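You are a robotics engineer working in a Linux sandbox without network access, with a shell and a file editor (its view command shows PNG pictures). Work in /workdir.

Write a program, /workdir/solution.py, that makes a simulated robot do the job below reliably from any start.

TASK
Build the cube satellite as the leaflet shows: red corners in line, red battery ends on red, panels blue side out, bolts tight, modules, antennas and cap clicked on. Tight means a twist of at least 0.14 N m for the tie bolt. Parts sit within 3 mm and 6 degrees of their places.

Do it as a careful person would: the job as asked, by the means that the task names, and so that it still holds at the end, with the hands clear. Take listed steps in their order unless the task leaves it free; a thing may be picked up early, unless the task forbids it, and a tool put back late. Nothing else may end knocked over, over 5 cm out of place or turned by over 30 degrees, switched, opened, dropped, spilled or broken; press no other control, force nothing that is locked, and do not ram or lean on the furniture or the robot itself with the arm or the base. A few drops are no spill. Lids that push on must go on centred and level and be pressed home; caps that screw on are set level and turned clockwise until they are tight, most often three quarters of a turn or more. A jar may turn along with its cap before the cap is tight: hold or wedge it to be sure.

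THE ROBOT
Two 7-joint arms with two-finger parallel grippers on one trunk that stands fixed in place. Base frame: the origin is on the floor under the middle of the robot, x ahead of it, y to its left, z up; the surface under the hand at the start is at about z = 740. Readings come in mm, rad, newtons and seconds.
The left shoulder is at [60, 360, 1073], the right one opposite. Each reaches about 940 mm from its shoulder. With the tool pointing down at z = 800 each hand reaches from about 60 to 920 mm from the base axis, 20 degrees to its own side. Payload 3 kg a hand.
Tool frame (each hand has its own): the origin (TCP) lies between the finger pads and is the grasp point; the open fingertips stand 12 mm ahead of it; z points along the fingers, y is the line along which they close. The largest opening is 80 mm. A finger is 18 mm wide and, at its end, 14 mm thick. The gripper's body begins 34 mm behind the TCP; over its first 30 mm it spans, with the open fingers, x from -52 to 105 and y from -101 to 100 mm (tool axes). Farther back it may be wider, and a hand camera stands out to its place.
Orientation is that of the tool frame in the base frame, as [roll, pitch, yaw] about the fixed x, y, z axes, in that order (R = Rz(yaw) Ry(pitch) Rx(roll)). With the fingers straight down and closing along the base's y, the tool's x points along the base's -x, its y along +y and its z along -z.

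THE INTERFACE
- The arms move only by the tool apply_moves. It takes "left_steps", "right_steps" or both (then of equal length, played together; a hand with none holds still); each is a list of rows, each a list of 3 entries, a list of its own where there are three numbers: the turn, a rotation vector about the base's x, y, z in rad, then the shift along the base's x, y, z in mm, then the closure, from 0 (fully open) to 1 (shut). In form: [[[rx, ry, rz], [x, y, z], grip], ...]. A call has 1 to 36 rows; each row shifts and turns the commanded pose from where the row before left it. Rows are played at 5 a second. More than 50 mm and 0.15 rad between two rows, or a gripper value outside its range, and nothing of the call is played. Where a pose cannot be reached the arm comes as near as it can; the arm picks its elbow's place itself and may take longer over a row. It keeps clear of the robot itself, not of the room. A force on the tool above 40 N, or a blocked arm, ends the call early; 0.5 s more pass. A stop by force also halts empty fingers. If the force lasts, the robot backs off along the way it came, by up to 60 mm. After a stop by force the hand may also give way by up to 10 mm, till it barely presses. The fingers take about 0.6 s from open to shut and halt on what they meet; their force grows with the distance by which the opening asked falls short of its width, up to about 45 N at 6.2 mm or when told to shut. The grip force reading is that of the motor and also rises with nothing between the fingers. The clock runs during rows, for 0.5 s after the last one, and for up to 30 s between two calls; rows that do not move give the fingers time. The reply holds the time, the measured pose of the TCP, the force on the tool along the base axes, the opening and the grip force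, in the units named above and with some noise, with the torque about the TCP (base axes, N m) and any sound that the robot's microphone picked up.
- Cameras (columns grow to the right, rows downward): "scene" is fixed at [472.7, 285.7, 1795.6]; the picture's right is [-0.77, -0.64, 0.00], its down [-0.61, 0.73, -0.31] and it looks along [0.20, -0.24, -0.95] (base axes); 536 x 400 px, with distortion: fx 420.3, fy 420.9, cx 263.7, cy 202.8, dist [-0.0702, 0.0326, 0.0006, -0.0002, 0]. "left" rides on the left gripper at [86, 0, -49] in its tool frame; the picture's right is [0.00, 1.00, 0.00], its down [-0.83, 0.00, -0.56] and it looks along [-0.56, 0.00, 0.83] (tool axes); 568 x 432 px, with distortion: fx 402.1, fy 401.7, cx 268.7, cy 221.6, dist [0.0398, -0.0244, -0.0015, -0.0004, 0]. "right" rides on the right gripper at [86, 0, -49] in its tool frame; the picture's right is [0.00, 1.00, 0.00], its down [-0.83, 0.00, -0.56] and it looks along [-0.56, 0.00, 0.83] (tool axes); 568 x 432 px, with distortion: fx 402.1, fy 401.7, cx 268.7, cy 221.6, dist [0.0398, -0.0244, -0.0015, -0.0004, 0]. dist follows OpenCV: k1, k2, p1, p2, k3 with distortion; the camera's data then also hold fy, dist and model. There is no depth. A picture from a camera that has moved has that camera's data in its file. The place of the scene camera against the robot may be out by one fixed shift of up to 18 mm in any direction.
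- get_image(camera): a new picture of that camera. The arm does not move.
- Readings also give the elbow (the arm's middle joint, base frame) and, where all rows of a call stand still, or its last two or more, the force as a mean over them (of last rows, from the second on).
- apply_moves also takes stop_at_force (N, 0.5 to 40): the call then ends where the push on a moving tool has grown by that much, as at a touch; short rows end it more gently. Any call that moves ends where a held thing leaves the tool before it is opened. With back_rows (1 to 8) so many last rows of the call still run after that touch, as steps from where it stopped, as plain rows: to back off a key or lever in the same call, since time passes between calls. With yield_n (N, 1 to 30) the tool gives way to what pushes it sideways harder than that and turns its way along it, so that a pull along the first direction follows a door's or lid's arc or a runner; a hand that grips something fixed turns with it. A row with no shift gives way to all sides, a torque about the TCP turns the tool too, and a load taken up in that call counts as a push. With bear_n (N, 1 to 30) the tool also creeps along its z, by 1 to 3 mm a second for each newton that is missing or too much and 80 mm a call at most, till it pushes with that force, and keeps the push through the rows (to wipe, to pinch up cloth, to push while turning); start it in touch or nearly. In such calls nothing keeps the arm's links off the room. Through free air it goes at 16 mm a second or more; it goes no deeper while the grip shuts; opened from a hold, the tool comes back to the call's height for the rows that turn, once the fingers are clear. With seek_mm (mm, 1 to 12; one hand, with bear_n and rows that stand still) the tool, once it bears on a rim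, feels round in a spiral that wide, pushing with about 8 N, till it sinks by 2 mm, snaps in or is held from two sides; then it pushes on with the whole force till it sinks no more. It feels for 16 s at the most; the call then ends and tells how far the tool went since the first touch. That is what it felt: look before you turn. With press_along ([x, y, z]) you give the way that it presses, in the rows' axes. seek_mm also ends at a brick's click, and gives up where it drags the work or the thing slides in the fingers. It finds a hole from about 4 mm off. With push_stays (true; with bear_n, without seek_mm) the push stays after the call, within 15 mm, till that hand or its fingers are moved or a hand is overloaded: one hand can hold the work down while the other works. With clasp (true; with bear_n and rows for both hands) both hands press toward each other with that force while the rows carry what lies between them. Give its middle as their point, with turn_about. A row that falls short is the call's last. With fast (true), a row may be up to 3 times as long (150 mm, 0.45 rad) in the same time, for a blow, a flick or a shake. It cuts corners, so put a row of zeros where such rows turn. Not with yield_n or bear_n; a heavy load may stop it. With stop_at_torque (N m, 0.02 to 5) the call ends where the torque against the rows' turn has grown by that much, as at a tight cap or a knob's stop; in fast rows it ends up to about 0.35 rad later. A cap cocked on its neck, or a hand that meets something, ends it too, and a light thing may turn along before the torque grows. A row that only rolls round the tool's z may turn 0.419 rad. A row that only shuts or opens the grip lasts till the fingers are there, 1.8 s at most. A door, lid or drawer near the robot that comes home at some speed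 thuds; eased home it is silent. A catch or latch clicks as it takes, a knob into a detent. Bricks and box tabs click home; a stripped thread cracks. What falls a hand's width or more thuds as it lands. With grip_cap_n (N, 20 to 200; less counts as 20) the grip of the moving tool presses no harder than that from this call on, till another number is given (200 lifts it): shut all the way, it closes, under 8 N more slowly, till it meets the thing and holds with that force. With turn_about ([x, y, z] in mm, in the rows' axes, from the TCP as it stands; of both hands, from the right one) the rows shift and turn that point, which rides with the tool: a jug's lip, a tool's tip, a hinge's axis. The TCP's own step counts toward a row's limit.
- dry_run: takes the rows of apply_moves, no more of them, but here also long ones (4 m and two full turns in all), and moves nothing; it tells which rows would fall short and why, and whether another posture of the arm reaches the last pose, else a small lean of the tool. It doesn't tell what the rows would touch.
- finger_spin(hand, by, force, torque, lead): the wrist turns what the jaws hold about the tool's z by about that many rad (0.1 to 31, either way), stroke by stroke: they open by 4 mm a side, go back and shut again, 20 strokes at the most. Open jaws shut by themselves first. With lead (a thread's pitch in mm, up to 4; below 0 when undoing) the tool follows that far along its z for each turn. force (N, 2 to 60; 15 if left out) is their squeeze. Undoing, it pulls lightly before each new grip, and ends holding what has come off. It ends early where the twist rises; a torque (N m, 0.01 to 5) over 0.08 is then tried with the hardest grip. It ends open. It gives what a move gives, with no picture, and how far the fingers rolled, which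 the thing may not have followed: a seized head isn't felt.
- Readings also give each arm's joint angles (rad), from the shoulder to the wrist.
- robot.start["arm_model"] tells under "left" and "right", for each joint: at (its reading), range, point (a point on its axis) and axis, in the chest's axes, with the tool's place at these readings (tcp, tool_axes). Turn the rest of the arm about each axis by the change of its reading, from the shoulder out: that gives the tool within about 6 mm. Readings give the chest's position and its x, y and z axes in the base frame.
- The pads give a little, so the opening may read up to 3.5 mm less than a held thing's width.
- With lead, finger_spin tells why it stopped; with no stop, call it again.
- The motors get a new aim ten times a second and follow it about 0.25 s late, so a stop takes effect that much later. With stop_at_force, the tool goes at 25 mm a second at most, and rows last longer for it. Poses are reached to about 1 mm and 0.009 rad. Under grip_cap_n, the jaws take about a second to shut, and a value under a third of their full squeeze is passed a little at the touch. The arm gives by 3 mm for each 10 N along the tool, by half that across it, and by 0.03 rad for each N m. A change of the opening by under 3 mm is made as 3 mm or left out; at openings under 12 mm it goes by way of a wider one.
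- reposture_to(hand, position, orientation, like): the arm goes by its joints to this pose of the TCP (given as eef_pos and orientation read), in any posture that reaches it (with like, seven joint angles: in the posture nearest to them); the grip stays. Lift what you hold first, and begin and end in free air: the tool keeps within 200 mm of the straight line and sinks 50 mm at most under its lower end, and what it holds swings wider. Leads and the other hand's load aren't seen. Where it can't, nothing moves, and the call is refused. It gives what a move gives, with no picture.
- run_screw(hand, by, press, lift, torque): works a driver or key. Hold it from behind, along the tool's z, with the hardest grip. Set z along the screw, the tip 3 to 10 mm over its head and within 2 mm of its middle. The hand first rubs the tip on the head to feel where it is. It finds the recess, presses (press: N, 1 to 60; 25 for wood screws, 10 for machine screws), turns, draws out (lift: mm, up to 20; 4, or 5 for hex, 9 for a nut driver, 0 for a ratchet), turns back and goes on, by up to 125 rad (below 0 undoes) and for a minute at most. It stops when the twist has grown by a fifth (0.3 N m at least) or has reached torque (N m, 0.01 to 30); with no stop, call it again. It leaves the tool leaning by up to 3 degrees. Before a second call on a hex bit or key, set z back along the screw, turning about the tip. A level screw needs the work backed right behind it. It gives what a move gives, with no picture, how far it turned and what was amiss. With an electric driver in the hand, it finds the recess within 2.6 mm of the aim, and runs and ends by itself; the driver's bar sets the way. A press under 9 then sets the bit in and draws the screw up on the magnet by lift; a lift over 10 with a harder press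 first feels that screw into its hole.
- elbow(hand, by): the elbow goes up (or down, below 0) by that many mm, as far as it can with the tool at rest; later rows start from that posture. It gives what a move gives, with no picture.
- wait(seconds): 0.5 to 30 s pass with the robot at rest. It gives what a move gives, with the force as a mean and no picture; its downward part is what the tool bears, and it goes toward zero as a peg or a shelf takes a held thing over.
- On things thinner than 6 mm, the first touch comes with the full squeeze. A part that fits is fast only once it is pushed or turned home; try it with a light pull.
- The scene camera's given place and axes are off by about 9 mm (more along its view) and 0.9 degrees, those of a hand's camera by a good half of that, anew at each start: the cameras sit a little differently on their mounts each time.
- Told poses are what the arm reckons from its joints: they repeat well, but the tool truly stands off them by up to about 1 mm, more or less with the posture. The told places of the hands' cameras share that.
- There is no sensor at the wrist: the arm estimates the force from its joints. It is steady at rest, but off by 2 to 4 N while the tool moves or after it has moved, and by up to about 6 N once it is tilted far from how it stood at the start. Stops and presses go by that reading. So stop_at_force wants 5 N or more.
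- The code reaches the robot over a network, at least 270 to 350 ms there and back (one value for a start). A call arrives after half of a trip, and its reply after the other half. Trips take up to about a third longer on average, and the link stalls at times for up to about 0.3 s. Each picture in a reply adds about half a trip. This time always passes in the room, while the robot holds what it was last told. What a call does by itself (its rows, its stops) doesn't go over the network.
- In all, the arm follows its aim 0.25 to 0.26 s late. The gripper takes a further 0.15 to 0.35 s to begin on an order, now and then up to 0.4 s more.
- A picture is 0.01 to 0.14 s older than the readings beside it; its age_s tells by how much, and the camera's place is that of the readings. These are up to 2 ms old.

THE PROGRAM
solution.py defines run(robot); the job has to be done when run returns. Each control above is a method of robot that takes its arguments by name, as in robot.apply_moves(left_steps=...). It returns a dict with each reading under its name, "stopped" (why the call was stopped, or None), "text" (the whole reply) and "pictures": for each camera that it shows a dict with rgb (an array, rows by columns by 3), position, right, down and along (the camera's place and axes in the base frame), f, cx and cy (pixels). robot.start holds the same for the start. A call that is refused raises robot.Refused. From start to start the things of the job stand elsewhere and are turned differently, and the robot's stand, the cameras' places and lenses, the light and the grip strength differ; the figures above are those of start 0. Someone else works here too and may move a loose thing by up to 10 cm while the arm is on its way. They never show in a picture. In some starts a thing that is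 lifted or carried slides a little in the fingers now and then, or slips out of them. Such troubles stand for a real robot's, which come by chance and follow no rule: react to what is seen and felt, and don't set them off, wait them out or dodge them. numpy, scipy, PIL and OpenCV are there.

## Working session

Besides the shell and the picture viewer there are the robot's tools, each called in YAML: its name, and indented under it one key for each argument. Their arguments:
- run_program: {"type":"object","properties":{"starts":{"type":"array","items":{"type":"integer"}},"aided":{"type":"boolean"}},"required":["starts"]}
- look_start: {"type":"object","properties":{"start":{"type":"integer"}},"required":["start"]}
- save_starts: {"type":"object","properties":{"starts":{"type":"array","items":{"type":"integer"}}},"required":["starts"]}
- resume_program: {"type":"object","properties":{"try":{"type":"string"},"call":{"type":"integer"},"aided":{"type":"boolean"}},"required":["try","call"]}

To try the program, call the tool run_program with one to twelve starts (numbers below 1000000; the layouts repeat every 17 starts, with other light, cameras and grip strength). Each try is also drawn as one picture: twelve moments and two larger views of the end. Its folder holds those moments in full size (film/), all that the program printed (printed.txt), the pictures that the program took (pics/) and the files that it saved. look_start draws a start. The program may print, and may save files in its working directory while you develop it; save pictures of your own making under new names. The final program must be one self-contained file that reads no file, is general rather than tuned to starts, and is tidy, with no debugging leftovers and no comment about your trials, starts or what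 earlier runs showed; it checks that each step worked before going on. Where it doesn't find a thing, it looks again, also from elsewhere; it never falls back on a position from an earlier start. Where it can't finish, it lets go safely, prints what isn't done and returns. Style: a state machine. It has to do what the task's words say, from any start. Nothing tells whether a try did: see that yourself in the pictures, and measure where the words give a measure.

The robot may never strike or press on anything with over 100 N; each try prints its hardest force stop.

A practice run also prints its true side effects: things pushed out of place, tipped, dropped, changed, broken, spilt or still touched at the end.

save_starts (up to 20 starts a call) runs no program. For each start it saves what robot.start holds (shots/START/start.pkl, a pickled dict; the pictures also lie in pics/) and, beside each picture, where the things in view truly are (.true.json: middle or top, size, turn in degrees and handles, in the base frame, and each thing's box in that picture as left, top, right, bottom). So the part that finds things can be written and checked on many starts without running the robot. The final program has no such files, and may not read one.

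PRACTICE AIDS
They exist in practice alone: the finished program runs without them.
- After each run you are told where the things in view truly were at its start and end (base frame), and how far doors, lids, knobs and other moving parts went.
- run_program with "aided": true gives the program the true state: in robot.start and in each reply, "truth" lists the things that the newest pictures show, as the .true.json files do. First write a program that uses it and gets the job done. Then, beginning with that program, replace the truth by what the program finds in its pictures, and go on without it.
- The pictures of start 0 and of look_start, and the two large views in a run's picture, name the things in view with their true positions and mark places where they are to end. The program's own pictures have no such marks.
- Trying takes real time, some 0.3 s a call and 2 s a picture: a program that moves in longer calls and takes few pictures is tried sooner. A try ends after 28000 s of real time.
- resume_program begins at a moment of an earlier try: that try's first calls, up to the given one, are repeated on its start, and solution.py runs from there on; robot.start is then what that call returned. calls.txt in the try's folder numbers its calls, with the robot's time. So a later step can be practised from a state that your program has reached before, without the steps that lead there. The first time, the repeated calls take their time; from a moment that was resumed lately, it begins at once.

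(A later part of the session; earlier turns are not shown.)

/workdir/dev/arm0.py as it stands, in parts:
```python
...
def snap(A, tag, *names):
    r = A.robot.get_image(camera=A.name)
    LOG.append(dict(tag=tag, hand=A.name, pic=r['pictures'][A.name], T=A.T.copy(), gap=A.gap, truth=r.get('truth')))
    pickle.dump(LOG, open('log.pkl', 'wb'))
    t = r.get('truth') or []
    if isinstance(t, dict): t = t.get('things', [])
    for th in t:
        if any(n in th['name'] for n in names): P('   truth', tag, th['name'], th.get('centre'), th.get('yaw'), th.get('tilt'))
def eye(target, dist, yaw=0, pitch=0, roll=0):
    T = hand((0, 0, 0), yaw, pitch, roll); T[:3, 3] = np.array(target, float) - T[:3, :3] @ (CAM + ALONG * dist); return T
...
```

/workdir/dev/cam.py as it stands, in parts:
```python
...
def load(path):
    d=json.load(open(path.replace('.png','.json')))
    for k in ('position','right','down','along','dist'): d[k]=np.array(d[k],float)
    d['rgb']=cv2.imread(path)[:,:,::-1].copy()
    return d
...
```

```bash
cd /workdir && cat dev/vis0.py dev/cam.py dev/sh.py; cat shots/0/pics/*scene*.true.json | head -c 5000
```

```text
import numpy as np, cv2
from scipy.spatial.transform import Rotation as Rot
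from scipy.optimize import least_squares
from cam import *
def rot(v): return Rot.from_rotvec(v).as_matrix()
def frame(p=(0,0,0),R=np.eye(3)):
    T=np.eye(4); T[:3,:3]=R; T[:3,3]=p; return T
def flat(x,y,z,deg): return frame((x,y,z),rot([0,0,np.radians(deg)]))
def line(a,b,step=2.0,trim=0.8):
    a,b=np.array(a,float),np.array(b,float); L=np.linalg.norm(b-a); t=(b-a)/L
    return a,b
def measure(p,P,T,reach):
    uv=proj(p,P); t=proj(p,P+T*0.5)-uv; t/=np.linalg.norm(t,axis=1)[:,None]+1e-9; n=np.c_[-t[:,1],t[:,0]]
    s=np.arange(-reach-1,reach+1.01,0.5)
    if 'f32' not in p: p['f32']=cv2.GaussianBlur(p['rgb'].astype(np.float32),(0,0),0.5)
    pr=0
    for k in(-1,0,1):
        g=(uv[:,None]+n[:,None]*s[None,:,None]+k*t[:,None]).astype(np.float32)
        pr=pr+cv2.remap(p['f32'],g[...,0],g[...,1],cv2.INTER_CUBIC)/3
    m=np.linalg.norm(pr[:,2:]-pr[:,:-2],axis=2); s=s[1:-1]
    pk=np.zeros_like(m); pk[:,1:-1]=m[:,1:-1]*((m[:,1:-1]>=m[:,2:])&(m[:,1:-1]>=m[:,:-2]))
    j=np.clip((np.sqrt(pk)*np.exp(-0.5*(s/reach)**2)).argmax(1),1,len(s)-2); i=np.arange(len(P))
    a,b,c=m[i,j-1],m[i,j],m[i,j+1]
    d=s[j]+0.25*np.clip((a-c)/(a-2*b+c-1e-6),-2,2)
    ok=(pk[i,j]>8)&(uv>4).all(1)&(uv[:,0]<563)&(uv[:,1]<427)&~((uv[:,1]>325)&((uv[:,0]<125)|(uv[:,0]>400)))
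    return uv+n*d[:,None],n,ok
def seg(a,b,n=12):
    a,b=np.array(a,float),np.array(b,float); f=((np.arange(n)+.5)/n*0.9+0.05)[:,None]
    return a+(b-a)*f,np.tile((b-a)/np.linalg.norm(b-a),(n,1))
def rect(cx,cy,z,sx,sy,n=12):
    c=[(cx-sx/2,cy-sy/2,z),(cx+sx/2,cy-sy/2,z),(cx+sx/2,cy+sy/2,z),(cx-sx/2,cy+sy/2,z)]
    return [seg(c[i],c[i-1],n) for i in range(4)]
def ring(cx,cy,z,r,n=16):
    a=np.arange(n)*2*np.pi/n
    return [(np.c_[cx+r*np.cos(a),cy+r*np.sin(a),np.full(n,z)],np.c_[-np.sin(a),np.cos(a),np.zeros(n)])]
def cat(l,T=np.eye(4)):
    P=np.vstack([x[0] for x in l]); D=np.vstack([x[1] for x in l])
    return P@T[:3,:3].T+T[:3,3],D@T[:3,:3].T
def fit(build,v0,reaches=(4,2.5,1.5,1.5),prior=None):
    """build(dict)-> list of (pic,P,T)"""
    names=list(v0); v=np.array([v0[k] for k in names],float)
    for reach in reaches:
        ms=[measure(p,P,T,reach) for p,P,T in build(dict(zip(names,v)))]
        def f(v):
            d=dict(zip(names,v))
            return np.concatenate([(((proj(p,P)-m[0])*m[1]).sum(1))[m[2]] for (p,P,T),m in zip(build(d),ms)]+[np.array([(d[k]-v0[k])*1e-2 for k in names])])
        s=least_squares(f,v,loss='cauchy',f_scale=0.5,x_scale='jac',max_nfev=10); v=s.x
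    print('n',len(s.fun),'med',np.median(abs(s.fun)).round(3))
    return dict(zip(names,v))
def corr(p,x):
    if 'f32' not in p: p['f32']=cv2.GaussianBlur(p['rgb'].astype(np.float32),(0,0),0.5)
    x=np.array(x); q=dict(p); R=Rm(p); q['position']=p['position']+x[:3]@R; R2=Rot.from_rotvec(x[3:6]).as_matrix().T@R
    q['right'],q['down'],q['along']=R2; return q
def show(d): print({k:round(float(v),4 if abs(v)<0.05 else 2) for k,v in d.items()})
def overlay(p,P,z=4,pad=15):
    uv=proj(p,P); lo=np.clip(uv.min(0)-pad,0,None).astype(int); hi=np.minimum(uv.max(0)+pad,[568,432]).astype(int)
    im=cv2.resize(p['rgb'][lo[1]:hi[1],lo[0]:hi[0]],None,fx=z,fy=z,interpolation=cv2.INTER_CUBIC)
    for q in (uv-lo+.5)*z-.5: cv2.circle(im,(int(round(q[0])),int(round(q[1]))),1,(255,0,255),-1)
    return im[::-1,::-1]
def tile(ims,cols):
    h=max(i.shape[0] for i in ims); w=max(i.shape[1] for i in ims)
    ims=[np.pad(i,((0,h-i.shape[0]),(0,w-i.shape[1]),(0,0))) for i in ims]
    while len(ims)%cols: ims.append(np.zeros_like(ims[0]))
    return np.vstack([np.hstack(ims[i:i+cols]) for i in range(0,len(ims),cols)])
import numpy as np, cv2, json, pickle
def load(path):
    d=json.load(open(path.replace('.png','.json')))
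    for k in ('position','right','down','along','dist'): d[k]=np.array(d[k],float)
    d['rgb']=cv2.imread(path)[:,:,::-1].copy()
    return d
def K(p): return np.array([[p['f'],0,p['cx']],[0,p['fy'],p['cy']],[0,0,1.]])
def Rm(p): return np.array([p['right'],p['down'],p['along']])
def ray(p,uv):
    uv=np.array(uv,float).reshape(-1,1,2)
    n=cv2.undistortPoints(uv,K(p),np.array(p['dist'],float)).reshape(-1,2)
    d=np.c_[n,np.ones(len(n))]@Rm(p)
    return d/np.linalg.norm(d,axis=1)[:,None]
def onz(p,uv,z):
    d=ray(p,uv); return p['position']+d*((z-p['position'][2])/d[:,2])[:,None]
def proj(p,X):
    X=np.array(X,float); sh=X.shape[:-1]
    c=(X.reshape(-1,3)-p['position'])@Rm(p).T
    x=c[:,0]/c[:,2]; y=c[:,1]/c[:,2]; k1,k2,p1,p2,k3=p['dist']; r=x*x+y*y
    g=1+k1*r+k2*r*r+k3*r**3
    u=x*g+2*p1*x*y+p2*(r+2*x*x); v=y*g+p1*(r+2*y*y)+2*p2*x*y
    return np.stack([p['f']*u+p['cx'],p['fy']*v+p['cy']],-1).reshape(*sh,2)
def tri(obs):
    A=np.zeros((3,3)); b=np.zeros(3)
    for p,uv in obs:
        d=ray(p,uv)[0]; M=np.eye(3)-np.outer(d,d); A+=M; b+=M@p['position']
    return np.linalg.solve(A,b)
def ortho(p,c,z,half,res,yaw=0):
    """top view: image up = +x, image left = +y"""
    n=int(2*half/res); a=(np.arange(n)-(n-1)/2)*res
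    U,V=np.meshgrid(a,a); dx=-V; dy=-U
    cs,sn=np.cos(yaw),np.sin(yaw)
    X=np.stack([c[0]+cs*dx-sn*dy,c[1]+sn*dx+cs*dy,np.full_like(U,z)],-1)
    uv=proj(p,X).astype(np.float32)
    return cv2.remap(p['rgb'],uv[...,0],uv[...,1],cv2.INTER_CUBIC)
def save(path,rgb): cv2.imwrite(path,np.ascontiguousarray(rgb[:,:,::-1]))
import sys,pickle,cv2,numpy as np
# sh.py run cols scale [indices]
import glob
d=glob.glob('/workdir/runs/%03d_*'%int(sys.argv[1]))[0]; cols=int(sys.argv[2]); sc=float(sys.argv[3])
LOG=pickle.load(open(d+'/log.pkl','rb')); idx=[int(a) for a in sys.argv[4:]] or range(len(LOG))
ims=[]
for i in idx:
    l=LOG[i]; im=np.ascontiguousarray(l['pic']['rgb'][::-1,::-1,::-1])
    im=cv2.resize(im,None,fx=sc,fy=sc,interpolation=cv2.INTER_CUBIC if sc>=1 else cv2.INTER_AREA)
    cv2.putText(im,'%d %s'%(i%len(LOG),l['tag']),(3,im.shape[0]-6),0,0.5,(0,255,255),1); ims.append(im)
while len(ims)%cols: ims.append(np.zeros_like(ims[0]))
cv2.imwrite('/workdir/tmp/m.png',np.vstack([np.hstack(ims[i:i+cols]) for i in range(0,len(ims),cols)]))
{"time_s": 0.0, "things": [{"name": "yellow battery deck", "centre": [623.0, 272.0, 757.0], "size": [100.0, 100.0, 33.0], "yaw": -95.0, "tilt": 0, "foot_top_z": [740.0, 773.0], "box": [190, 271, 248, 329]}, {"name": "green computer deck", "centre": [648.0, 419.0, 757.0], "size": [100.0, 100.0, 33.0], "yaw": -77.0, "tilt": 0, "foot_top_z": [740.0, 773.0], "box": [140, 311, 200, 370]}, {"name": "blue radio deck", "centre": [795.0, 279.0, 757.0], "size": [100.0, 100.0, 33.0], "yaw": -98.0, "tilt": 0, "foot_top_z": [740.0, 773.0], "box": [139, 230, 196, 286]}, {"name": "top plate", "centre": [797.0, 415.0, 751.0], "size": [100.0, 100.0, 22.0], "yaw": -91.0, "tilt": 0, "foot_top_z": [740.0, 762.0], "box": [103, 270, 159, 328]}, {"name": "battery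 cell", "centre": [609.0, -70.0, 755.0], "size": [65.0, 18.0, 18.0], "yaw": -90.0, "tilt": 0, "foot_top_z": [746.0, 764.0], "box": [300, 192, 320, 214]}, {"name": "battery cell", "centre": [651.0, -70.0, 755.0], "size": [65.0, 18.0, 18.0], "yaw": -90.0, "tilt": 0, "foot_top_z": [746.0, 764.0], "box": [287, 182, 308, 204]}, {"name": "solar panel", "centre": [820.0, -124.0, 785.0], "size": [71.0, 2.0, 83.0], "yaw": -90.0, "tilt": 2, "foot_top_z": [744.0, 827.0], "box": [254, 122, 271, 150]}, {"name": "solar panel", "centre": [820.0, -216.0, 785.0], "size": [71.0, 2.0, 83.0], "yaw": -90.0, "tilt": 2, "foot_top_z": [744.0, 827.0], "box": [276, 98, 293, 128]}, {"name": "solar panel", "centre": [868.0, -124.0, 785.0], "size": [71.0, 2.0, 83.0], "yaw": -90.0, "tilt": 2, "foot_top_z": [744.0, 827.0], "box": [240, 111, 258, 141]}, {"name": "solar panel", "centre": [870.0, -216.0, 785.0], "size": [71.0, 2.0, 83.0], "yaw": -90.0, "tilt": 2, "foot_top_z": [744.0, 827.0], "box": [261, 88, 279, 118]}, {"name": "orange plug in module", "centre": [688.0, -165.0, 750.0], "size": [30.0, 16.0, 21.0], "yaw": -87.0, "tilt": 0, "foot_top_z": [740.0, 761.0], "box": [303, 154, 314, 167]}, {"name": "purple plug in module", "centre": [618.0, -215.0, 750.0], "size": [30.0, 16.0, 21.0], "yaw": -113.0, "tilt": 0, "foot_top_z": [740.0, 761.0], "box": [334, 157, 347, 169]}, {"name": "tie bolt", "centre": [730.0, -50.0, 800.0], "size": [20.0, 20.0, 112.0], "yaw": -90.0, "tilt": 1, "foot_top_z": [744.0, 856.0], "box": [266, 162, 275, 177]}, {"name": "tie bolt", "centre": [730.0, -94.0, 800.0], "size": [20.0, 20.0, 112.0], "yaw": -90.0, "tilt": 1, "foot_top_z": [744.0, 856.0], "box": [277, 149, 286, 165]}, {"name": "tie bolt", "centre": [730.0, -138.0, 800.0], "size": [20.0, 20.0, 112.0], "yaw": -90.0, "tilt":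 1, "foot_top_z": [744.0, 856.0], "box": [289, 138, 297, 154]}, {"name": "tie bolt", "centre": [730.0, -182.0, 800.0], "size": [20.0, 20.0, 112.0], "yaw": -90.0, "tilt": 1, "foot_top_z": [744.0, 856.0], "box": [299, 126, 308, 143]}]}
```

View /workdir/start0/pics/000_scene.png

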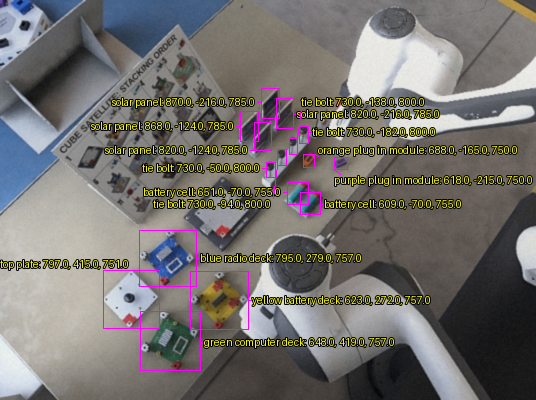

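```bash
cd /workdir && python dev/sh.py 6 4 0.8 0 3 11 16 21 26 36 41 46 51 56 61 && cp tmp/m.png tmp/m1.png; python dev/sh.py 18 4 0.8 && python -c "
import pickle
for r in ('016_start3','017_start3','018_start3','008_start0','009_start0','010_start0','011_start0'):
    try:
        L=pickle.load(open('/workdir/runs/'+r+'/log.pkl','rb')); print(r,[(i,l['tag']) for i,l in enumerate(L)])
    except Exception as e: print(r,e)
"
```

```text
016_start3 [(0, 'held yellow'), (1, 'over jig'), (2, 'yellow placed'), (3, 'held green'), (4, 'over jig'), (5, 'green placed'), (6, 'held'), (7, 'over socket'), (8, 'touch'), (9, 'pushed'), (10, 'left'), (11, 'held blue'), (12, 'over jig'), (13, 'blue placed'), (14, 'held'), (15, 'over socket'), (16, 'touch'), (17, 'pushed'), (18, 'left')]
017_start3 [(0, 'to push'), (1, 'pushed'), (2, 'above panel'), (3, 'held near'), (4, 'over slot near'), (5, 'entered'), (6, 'down'), (7, 'left'), (8, 'above panel'), (9, 'held right'), (10, 'over slot right'), (11, 'entered'), (12, 'down'), (13, 'left')]
018_start3 [(0, 'flip held'), (1, 'turned'), (2, 'flipped'), (3, 'above panel'), (4, 'held far'), (5, 'over slot far'), (6, 'entered'), (7, 'down'), (8, 'left'), (9, 'flip held'), (10, 'turned'), (11, 'flipped'), (12, 'above panel'), (13, 'held left'), (14, 'over slot left'), (15, 'entered'), (16, 'down'), (17, 'left'), (18, 'held top'), (19, 'over jig'), (20, 'top placed'), (21, 'above bolt'), (22, 'held bolt'), (23, 'over hole'), (24, 'bolt down'), (25, 'bolt left'), (26, 'spun'), (27, 'above bolt'), (28, 'held bolt'), (29, 'over hole'), (30, 'bolt down'), (31, 'bolt left'), (32, 'spun'), (33, 'spun')]
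008_start0 [(0, 'above yellow'), (1, 'held yellow'), (2, 'over jig'), (3, 'yellow placed'), (4, 'above cell'), (5, 'held cell'), (6, 'over yellow'), (7, 'cell down'), (8, 'cell placed')]
009_start0 [(0, 'z14'), (1, 'z10'), (2, 'z4'), (3, 'open')]
010_start0 [(0, 'above cell'), (1, 'held cell'), (2, 'moved'), (3, 'held cell'), (4, 'over yellow'), (5, 'cell down'), (6, 'cell placed'), (7, 'held green'), (8, 'over jig'), (9, 'green placed'), (10, 'above orange'), (11, 'held orange'), (12, 'over socket'), (13, 'touch'), (14, 'pushed')]
011_start0 [(0, 'start'), (1, 'cell down'), (2, 'open'), (3, 'up'), (4, 'up'), (5, 'up')]
```

View /workdir/tmp/m1.png

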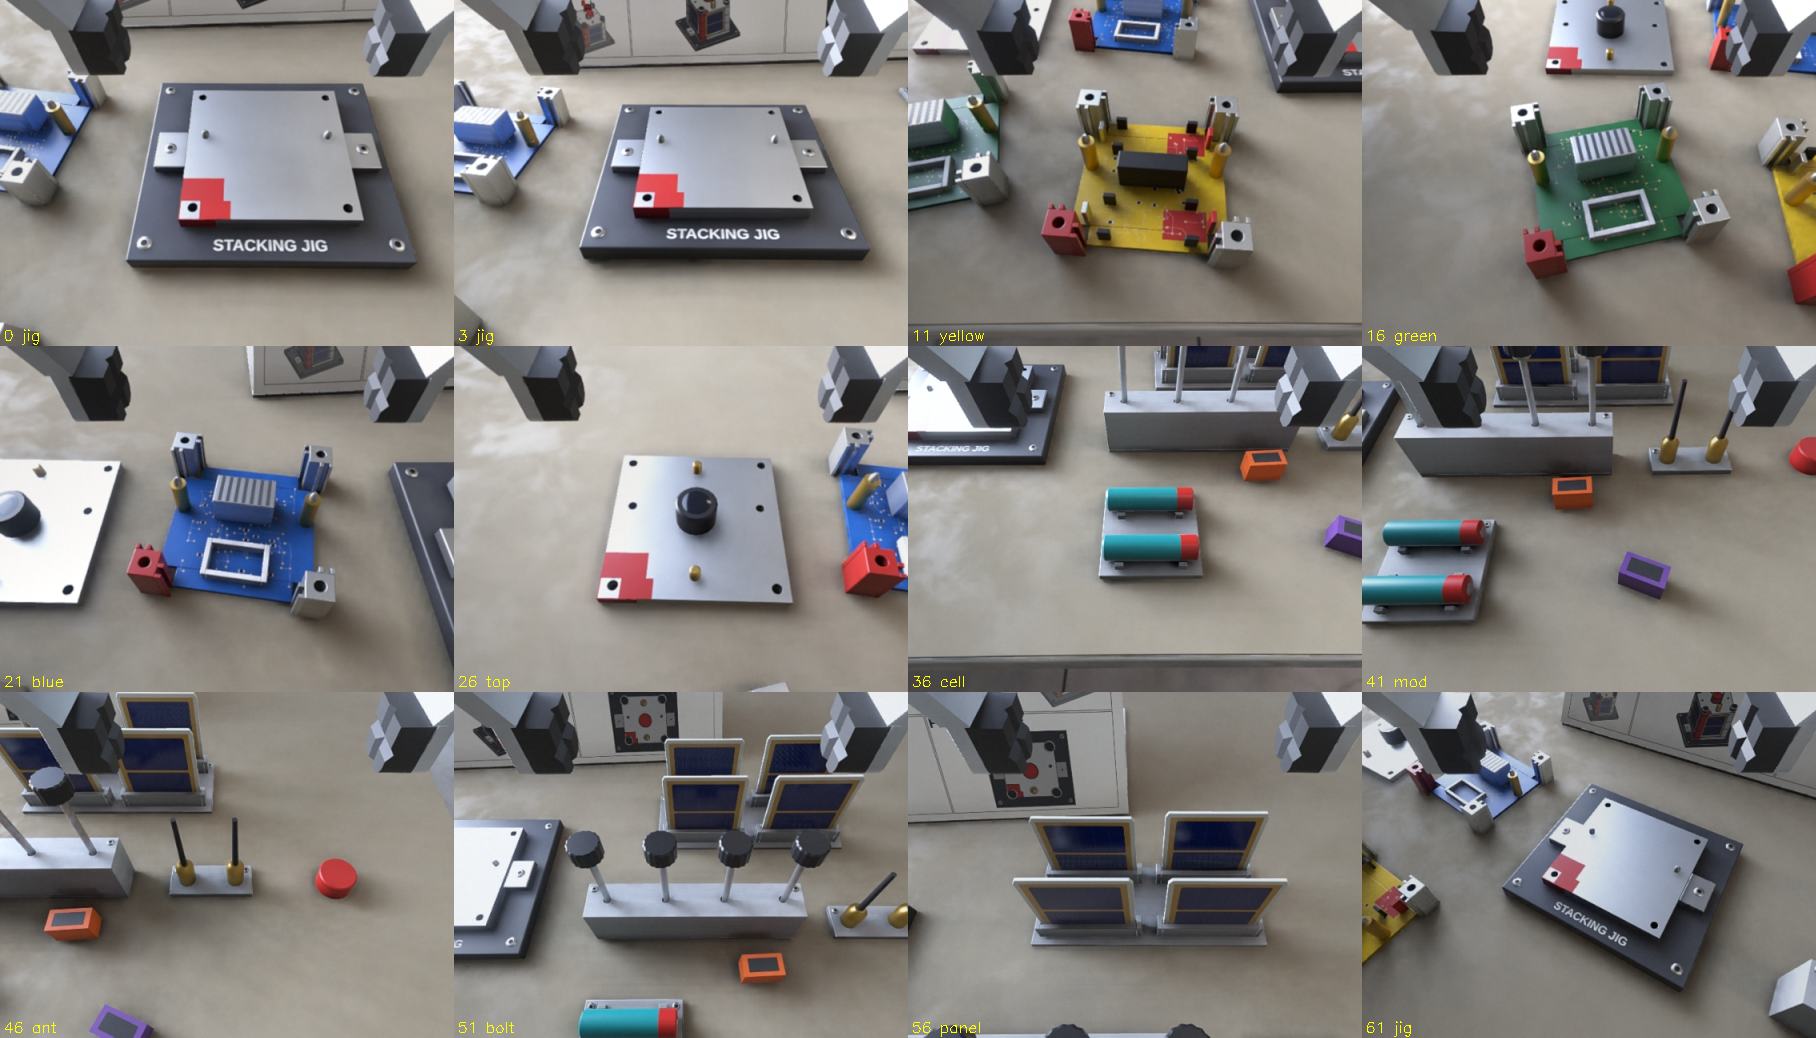

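View /workdir/tmp/m.png

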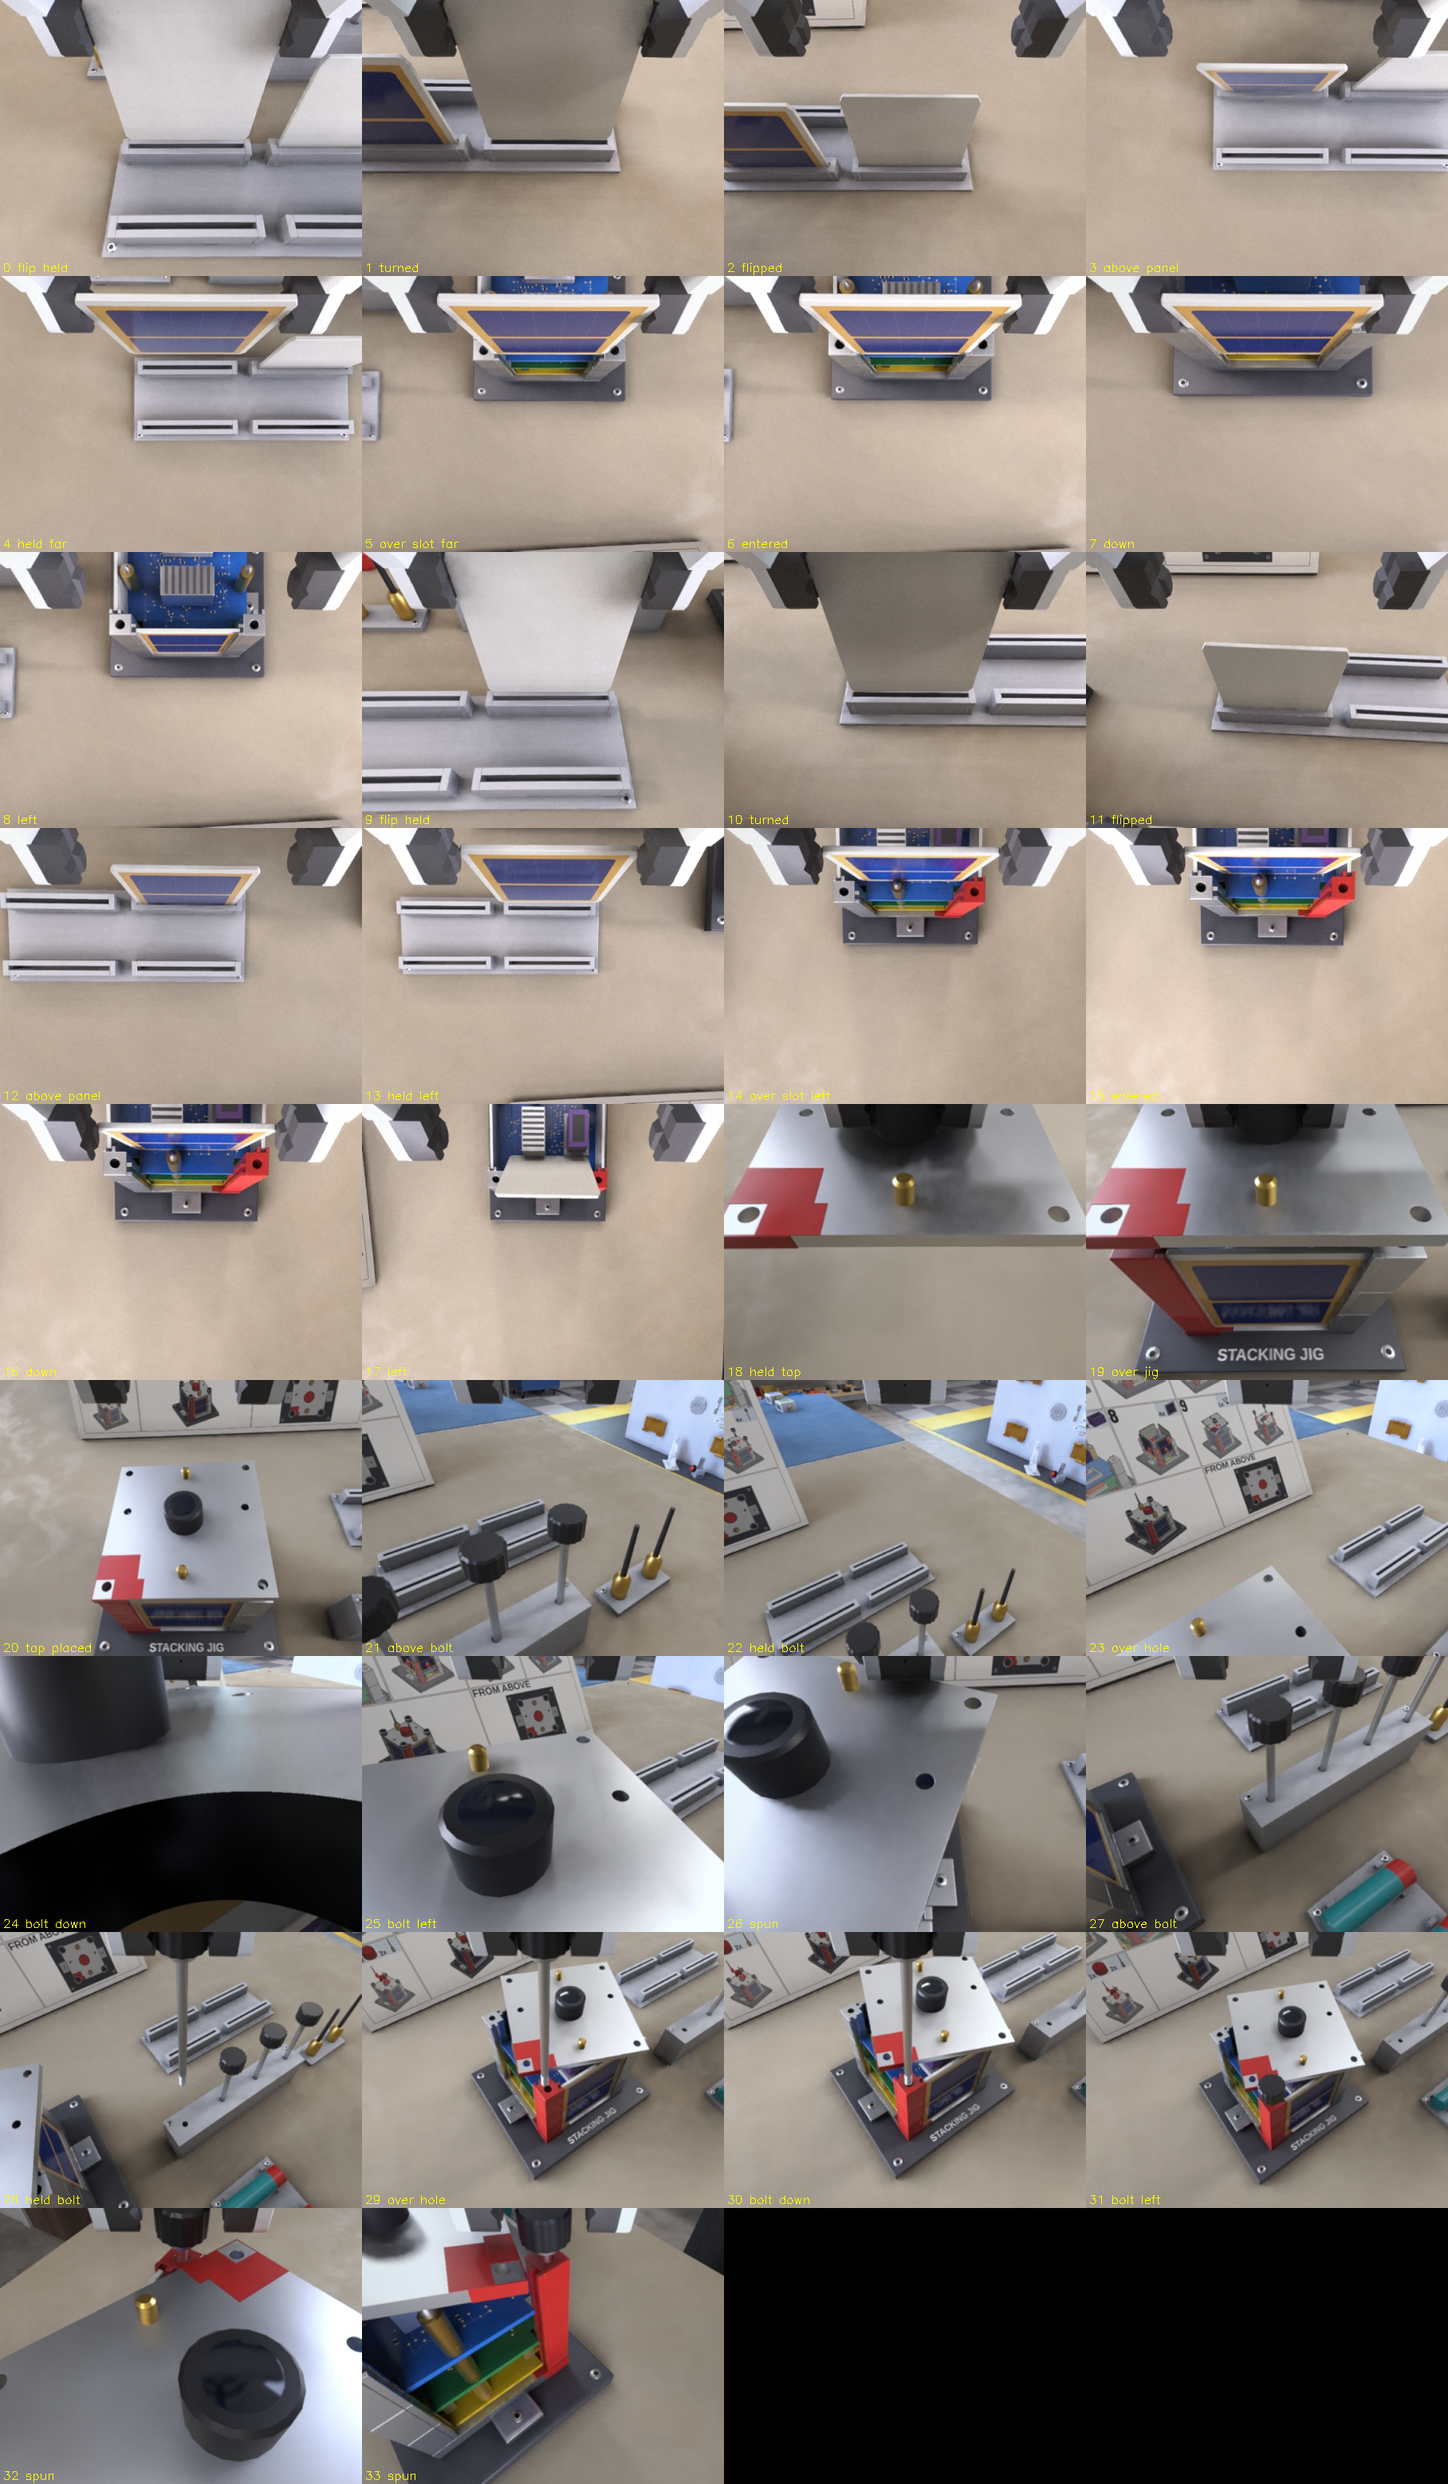

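```bash
cd /workdir && python - <<'E'
import json,glob,pickle,numpy as np
for s in range(17):
    th={}
    for f in glob.glob(f'shots/{s}/pics/*.true.json'):
        for t in json.load(open(f))['things']:
            th[(t['name'],tuple(t['centre']))]=t
    d=pickle.load(open(f'shots/{s}/start.pkl','rb'))
    short=lambda n:[ (int(t['centre'][0]),int(t['centre'][1]),int(t['yaw']+90)) for (k,_),t in th.items() if n in k]
    print(s,'Y',short('yellow'),'G',short('green'),'B',short('blue'),'T',short('top'),'O',short('orange'),'P',short('purple'),'cap',short('cap'),'jig',short('jig'),'cell',short('cell')[:1], 'ch',d['chest position'])
print(sorted({k for k,_ in th}))
E
```

```text
0 Y [(623, 272, -5)] G [(648, 419, 13)] B [(795, 279, -8)] T [(797, 415, -1)] O [(688, -165, 3)] P [(618, -215, -23)] cap [] jig [] cell [(609, -70, 0)] ch [-0.1, 0.1, 1073.1]
1 Y [(636, 279, 17)] G [(681, 480, -31)] B [(779, 287, -22)] T [(837, 447, 3)] O [(663, -137, 28)] P [(643, -191, 15)] cap [] jig [] cell [(609, -70, 0)] ch [0.0, 0.0, 1072.9]
2 Y [(657, 238, 22)] G [(641, 462, 20)] B [(835, 269, -12)] T [(798, 426, 17)] O [(666, -190, -18)] P [(568, -153, 5)] cap [] jig [] cell [(609, -70, 0)] ch [0.0, 0.0, 1073.0]
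3 Y [(619, 250, 10)] G [(643, 448, -13)] B [(807, 290, -21)] T [(801, 467, -16)] O [(654, -171, 28)] P [(598, -179, 3)] cap [] jig [] cell [(609, -70, 0)] ch [-0.1, 0.1, 1073.1]
4 Y [(618, 199, -3)] G [(642, 414, -39)] B [(822, 287, -18)] T [(797, 463, -12)] O [(644, -181, -12)] P [(577, -258, 13)] cap [] jig [] cell [(609, -70, 0)] ch [0.1, 0.0, 1073.2]
5 Y [(623, 253, -1)] G [(632, 434, -28)] B [(750, 274, -2)] T [(792, 446, 1)] O [(685, -216, -11)] P [(656, -147, -28)] cap [] jig [] cell [(609, -70, 0)] ch [-0.1, 0.1, 1073.1]
6 Y [(648, 261, -25)] G [(645, 460, -12)] B [(804, 275, -15)] T [(802, 457, -22)] O [(618, -161, -20)] P [(668, -262, 12)] cap [] jig [] cell [(609, -70, 0)] ch [-0.1, -0.0, 1073.1]
7 Y [(660, 298, 24)] G [(673, 433, -1)] B [(871, 262, 7)] T [(852, 421, -23)] O [(644, -183, 0)] P [(600, -231, -21)] cap [] jig [] cell [(609, -70, 0)] ch [-0.1, -0.0, 1073.1]
8 Y [(651, 302, -2)] G [(646, 447, 2)] B [(789, 280, 9)] T [(844, 417, -19)] O [(663, -194, 20)] P [(616, -194, -28)] cap [] jig [] cell [(609, -70, 0)] ch [-0.1, 0.1, 1072.9]
9 Y [(631, 300, 15)] G [(635, 472, -26)] B [(775, 294, -18)] T [(863, 459, 2)] O [(670, -178, -30)] P [(577, -233, 0)] cap [] jig [] cell [(609, -70, 0)] ch [0.0, 0.0, 1072.9]
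10 Y [(656, 300, 16)] G [(682, 449, -8)] B [(872, 267, 12)] T [(822, 429, -27)] O [(682, -180, 14)] P [(632, -183, 0)] cap [] jig [] cell [(609, -70, 0)] ch [0.2, 0.0, 1072.9]
11 Y [(675, 286, -10)] G [(671, 440, -20)] B [(882, 250, -3)] T [(825, 467, 27)] O [(617, -170, -23)] P [(660, -239, -37)] cap [] jig [] cell [(609, -70, 0)] ch [-0.1, 0.1, 1073.0]
12 Y [(681, 301, 2)] G [(642, 420, -1)] B [(812, 276, 0)] T [(799, 472, 38)] O [(676, -170, 4)] P [(684, -237, -36)] cap [] jig [] cell [(609, -70, 0)] ch [-0.0, 0.1, 1073.0]
13 Y [(620, 245, 3)] G [(636, 376, -17)] B [(817, 328, 7)] T [(860, 460, -10)] O [(623, -183, 32)] P [(598, -232, 6)] cap [] jig [] cell [(609, -70, 0)] ch [0.0, 0.1, 1073.0]
14 Y [(666, 258, 5)] G [(631, 471, -16)] B [(819, 249, -9)] T [(801, 480, 35)] O [(677, -211, 10)] P [(581, -225, 12)] cap [] jig [] cell [(609, -70, 0)] ch [-0.2, -0.2, 1072.9]
15 Y [(647, 252, -1)] G [(712, 467, -24)] B [(772, 287, 0)] T [(935, 419, -16)] O [(650, -180, -17)] P [(613, -146, -4)] cap [] jig [] cell [(609, -70, 0)] ch [-0.2, 0.2, 1073.0]
16 Y [(621, 214, 1)] G [(645, 437, 0)] B [(877, 263, 11)] T [(855, 443, 32)] O [(678, -148, 25)] P [(605, -220, -38)] cap [] jig [] cell [(609, -70, 0)] ch [0.0, 0.2, 1072.9]
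['battery cell', 'blue radio deck', 'green computer deck', 'orange plug in module', 'purple plug in module', 'solar panel', 'tie bolt', 'top plate', 'yellow battery deck']
```

```bash
cd /workdir && python - <<'E'
import pickle,cv2,numpy as np
ims=[]
for s in range(17):
    d=pickle.load(open(f'shots/{s}/start.pkl','rb'))
    for h in ('left','right'):
        p=d['pictures'][h]
        if s==0: print({k:(v if k!='rgb' else v.shape) for k,v in p.items()})
        im=cv2.resize(np.ascontiguousarray(p['rgb'][::-1,::-1,::-1]),None,fx=.52,fy=.52,interpolation=cv2.INTER_AREA)
        cv2.putText(im,f'{s}{h[0]}',(3,im.shape[0]-6),0,0.5,(0,255,255),1); ims.append(im)
while len(ims)%6: ims.append(np.zeros_like(ims[0]))
cv2.imwrite('tmp/m.png',np.vstack([np.hstack(ims[i:i+6]) for i in range(0,len(ims),6)]))
print([k for k in d])
E
```

```text
{'position': array([ 404.2,  182.8, 1098.9]), 'right': array([ 6.e-04,  1.e+00, -5.e-04]), 'down': array([ 8.268e-01, -2.000e-04,  5.624e-01]), 'along': array([ 5.624e-01, -8.000e-04, -8.268e-01]), 'f': 402.1, 'cx': 268.7, 'cy': 221.6, 'fy': 401.7, 'dist': array([ 0.0398, -0.0244, -0.0015, -0.0004,  0.    ]), 'model': 'radial', 'age_s': 0.084, 'rgb': (432, 568, 3)}
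{'position': array([ 532.5, -224.4, 1042.5]), 'right': array([-1.e-04,  1.e+00, -4.e-04]), 'down': array([8.269e-01, 3.000e-04, 5.624e-01]), 'along': array([ 5.624e-01, -2.000e-04, -8.269e-01]), 'f': 402.1, 'cx': 268.7, 'cy': 221.6, 'fy': 401.7, 'dist': array([ 0.0398, -0.0244, -0.0015, -0.0004,  0.    ]), 'model': 'radial', 'age_s': 0.073, 'rgb': (432, 568, 3)}
['stopped', 'text', 'time', 'left_eef_pos', 'left_orientation', 'left_contact_force', 'left_ft_torque', 'left_finger_gap', 'left_gripper_force', 'left_joint angles', 'left_elbow', 'right_eef_pos', 'right_orientation', 'right_contact_force', 'right_ft_torque', 'right_finger_gap', 'right_gripper_force', 'right_joint angles', 'right_elbow', 'chest position', 'chest axes', 'pictures', 'arm_model']
```

View /workdir/tmp/m.png

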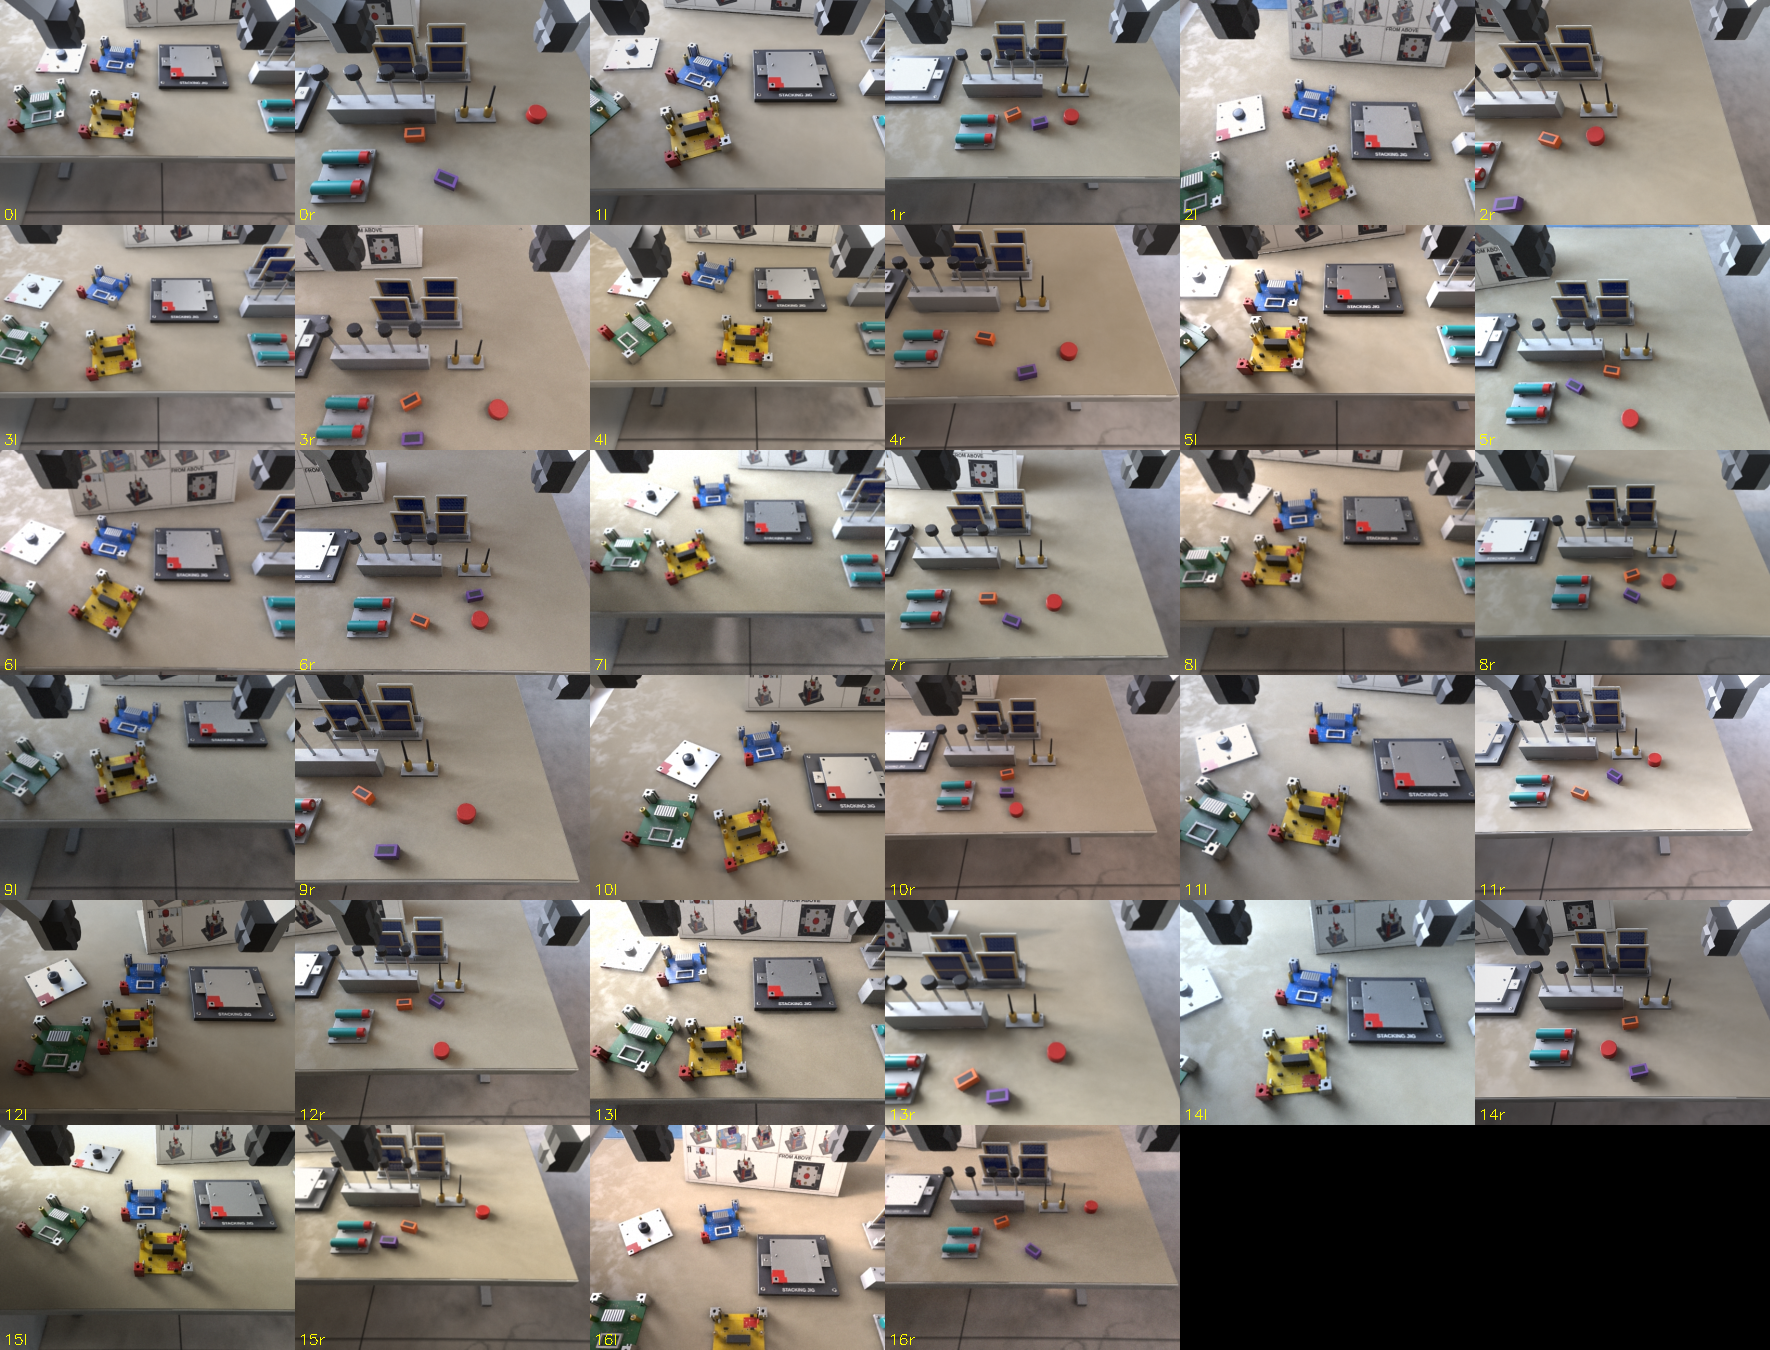

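```bash
cd /workdir && python - <<'E'
import pickle,numpy as np
from scipy.spatial.transform import Rotation as Ro
M=np.eye(4); M[:3,:3]=np.array([[0,1,0],[-.8269,0,-.5624],[-.5624,0,.8269]]).T; M[:3,3]=(86,0,-49)
for r in ('016_start3','018_start3','010_start0'):
    L=pickle.load(open('runs/'+r+'/log.pkl','rb'))
    for h in ('left','right'):
        d=[]
        for l in L:
            if l['hand']!=h: continue
            p=l['pic']; C=l['T']@M
            R=np.array([p['right'],p['down'],p['along']]).T
            d.append(np.r_[p['position']-C[:3,3],1000*Ro.from_matrix(R@C[:3,:3].T).as_rotvec()])
        d=np.array(d); print(r,h,d.mean(0).round(2),d.std(0).round(2),abs(d-d.mean(0)).max(0).round(2))
E
cat dev/g0.py
```

```text
016_start3 left [ 0.45  0.4  -0.08  0.   -0.88 -0.63] [0.14 0.31 0.21 0.5  0.57 0.6 ] [0.3  0.7  0.32 0.98 1.04 1.02]
016_start3 right [-0.7  -1.3  -0.44 -0.37 -1.1  -0.77] [0.16 0.16 0.17 0.68 0.73 0.6 ] [0.28 0.29 0.39 1.44 1.2  1.2 ]
018_start3 left [ 0.4   0.56  0.13 -0.47 -0.8  -0.57] [0.2  0.23 0.38 1.06 0.78 0.88] [0.49 0.48 0.77 3.   1.49 1.52]
018_start3 right [-0.68 -1.3  -0.43  0.02 -1.05  0.1 ] [0.26 0.17 0.2  0.64 0.55 0.64] [0.8  0.4  0.47 1.21 1.15 1.45]
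010_start0 left [ 0.39  0.49  0.04  0.07 -0.27  0.6 ] [0.2  0.21 0.1  0.62 0.63 0.65] [0.46 0.51 0.22 1.23 1.4  1.61]
010_start0 right [-0.66 -1.31 -0.49  0.02 -0.63  1.  ] [0.17 0.19 0.12 0.32 0.76 0.21] [0.21 0.32 0.19 0.52 0.91 0.37]
from vis0 import *
LOG=pickle.load(open('../runs/006_start0/log.pkl','rb'))
HE={h:np.load(f'he_{h}.npy') for h in('left','right')}
V=[corr(l['pic'],HE[l['hand']]) for l in LOG]
POSE=dict(jig=(770.55,100.1,762.17,0),yellow=(623.6,272.11,740,-4.67),green=(648.74,419.17,739.8,13.02),blue=(795.81,279.65,739.9,-8.2),top=(797.63,415.55,740,-1.3))
def grid(p,pose,z,half=56,res=0.16,step=10):
    o=ortho(p,pose[:2],pose[2]+z,half,res,np.radians(pose[3])).copy(); n=o.shape[0]
    for a in range(-half//step*step+step,half,step):
        k=int(round((n-1)/2-a/res))
        for b in range(-half//step*step+step,half,step):
            j=int(round((n-1)/2-b/res)); cv2.drawMarker(o,(k,j),(255,0,255),cv2.MARKER_CROSS,5,1)
        cv2.putText(o,str(a),(k-8,10),0,0.4,(255,0,255),1); cv2.putText(o,str(a),(0,k+4),0,0.4,(255,0,255),1)
    return o
B=dict(left=np.array([.41,.51,-.1]),right=np.array([-.74,-1.16,-.58]))
def fix(l):
    p=corr(l['pic'],HE[l['hand']]); p['position']=p['position']-B[l['hand']]; return p
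W=[fix(l) for l in LOG]
def plane(p,c,eu,ev,half,res,step):
    n=int(2*half/res); a=(np.arange(n)-(n-1)/2)*res
    U,V=np.meshgrid(a,a); X=np.array(c)+U[...,None]*np.array(eu)-V[...,None]*np.array(ev); uv=proj(p,X).astype(np.float32)
    o=cv2.remap(p['rgb'],uv[...,0],uv[...,1],cv2.INTER_CUBIC)
    for u in range(-half//step*step+step,half,step):
        k=int(round((n-1)/2+u/res))
        for b in range(-half//step*step+step,half,step):
            cv2.drawMarker(o,(k,int(round((n-1)/2+b/res))),(255,0,255),cv2.MARKER_CROSS,5,1)
        cv2.putText(o,str(u),(k-8,10),0,0.35,(255,0,255),1); cv2.putText(o,str(-u),(0,k+4),0,0.35,(255,0,255),1)
    return o
```

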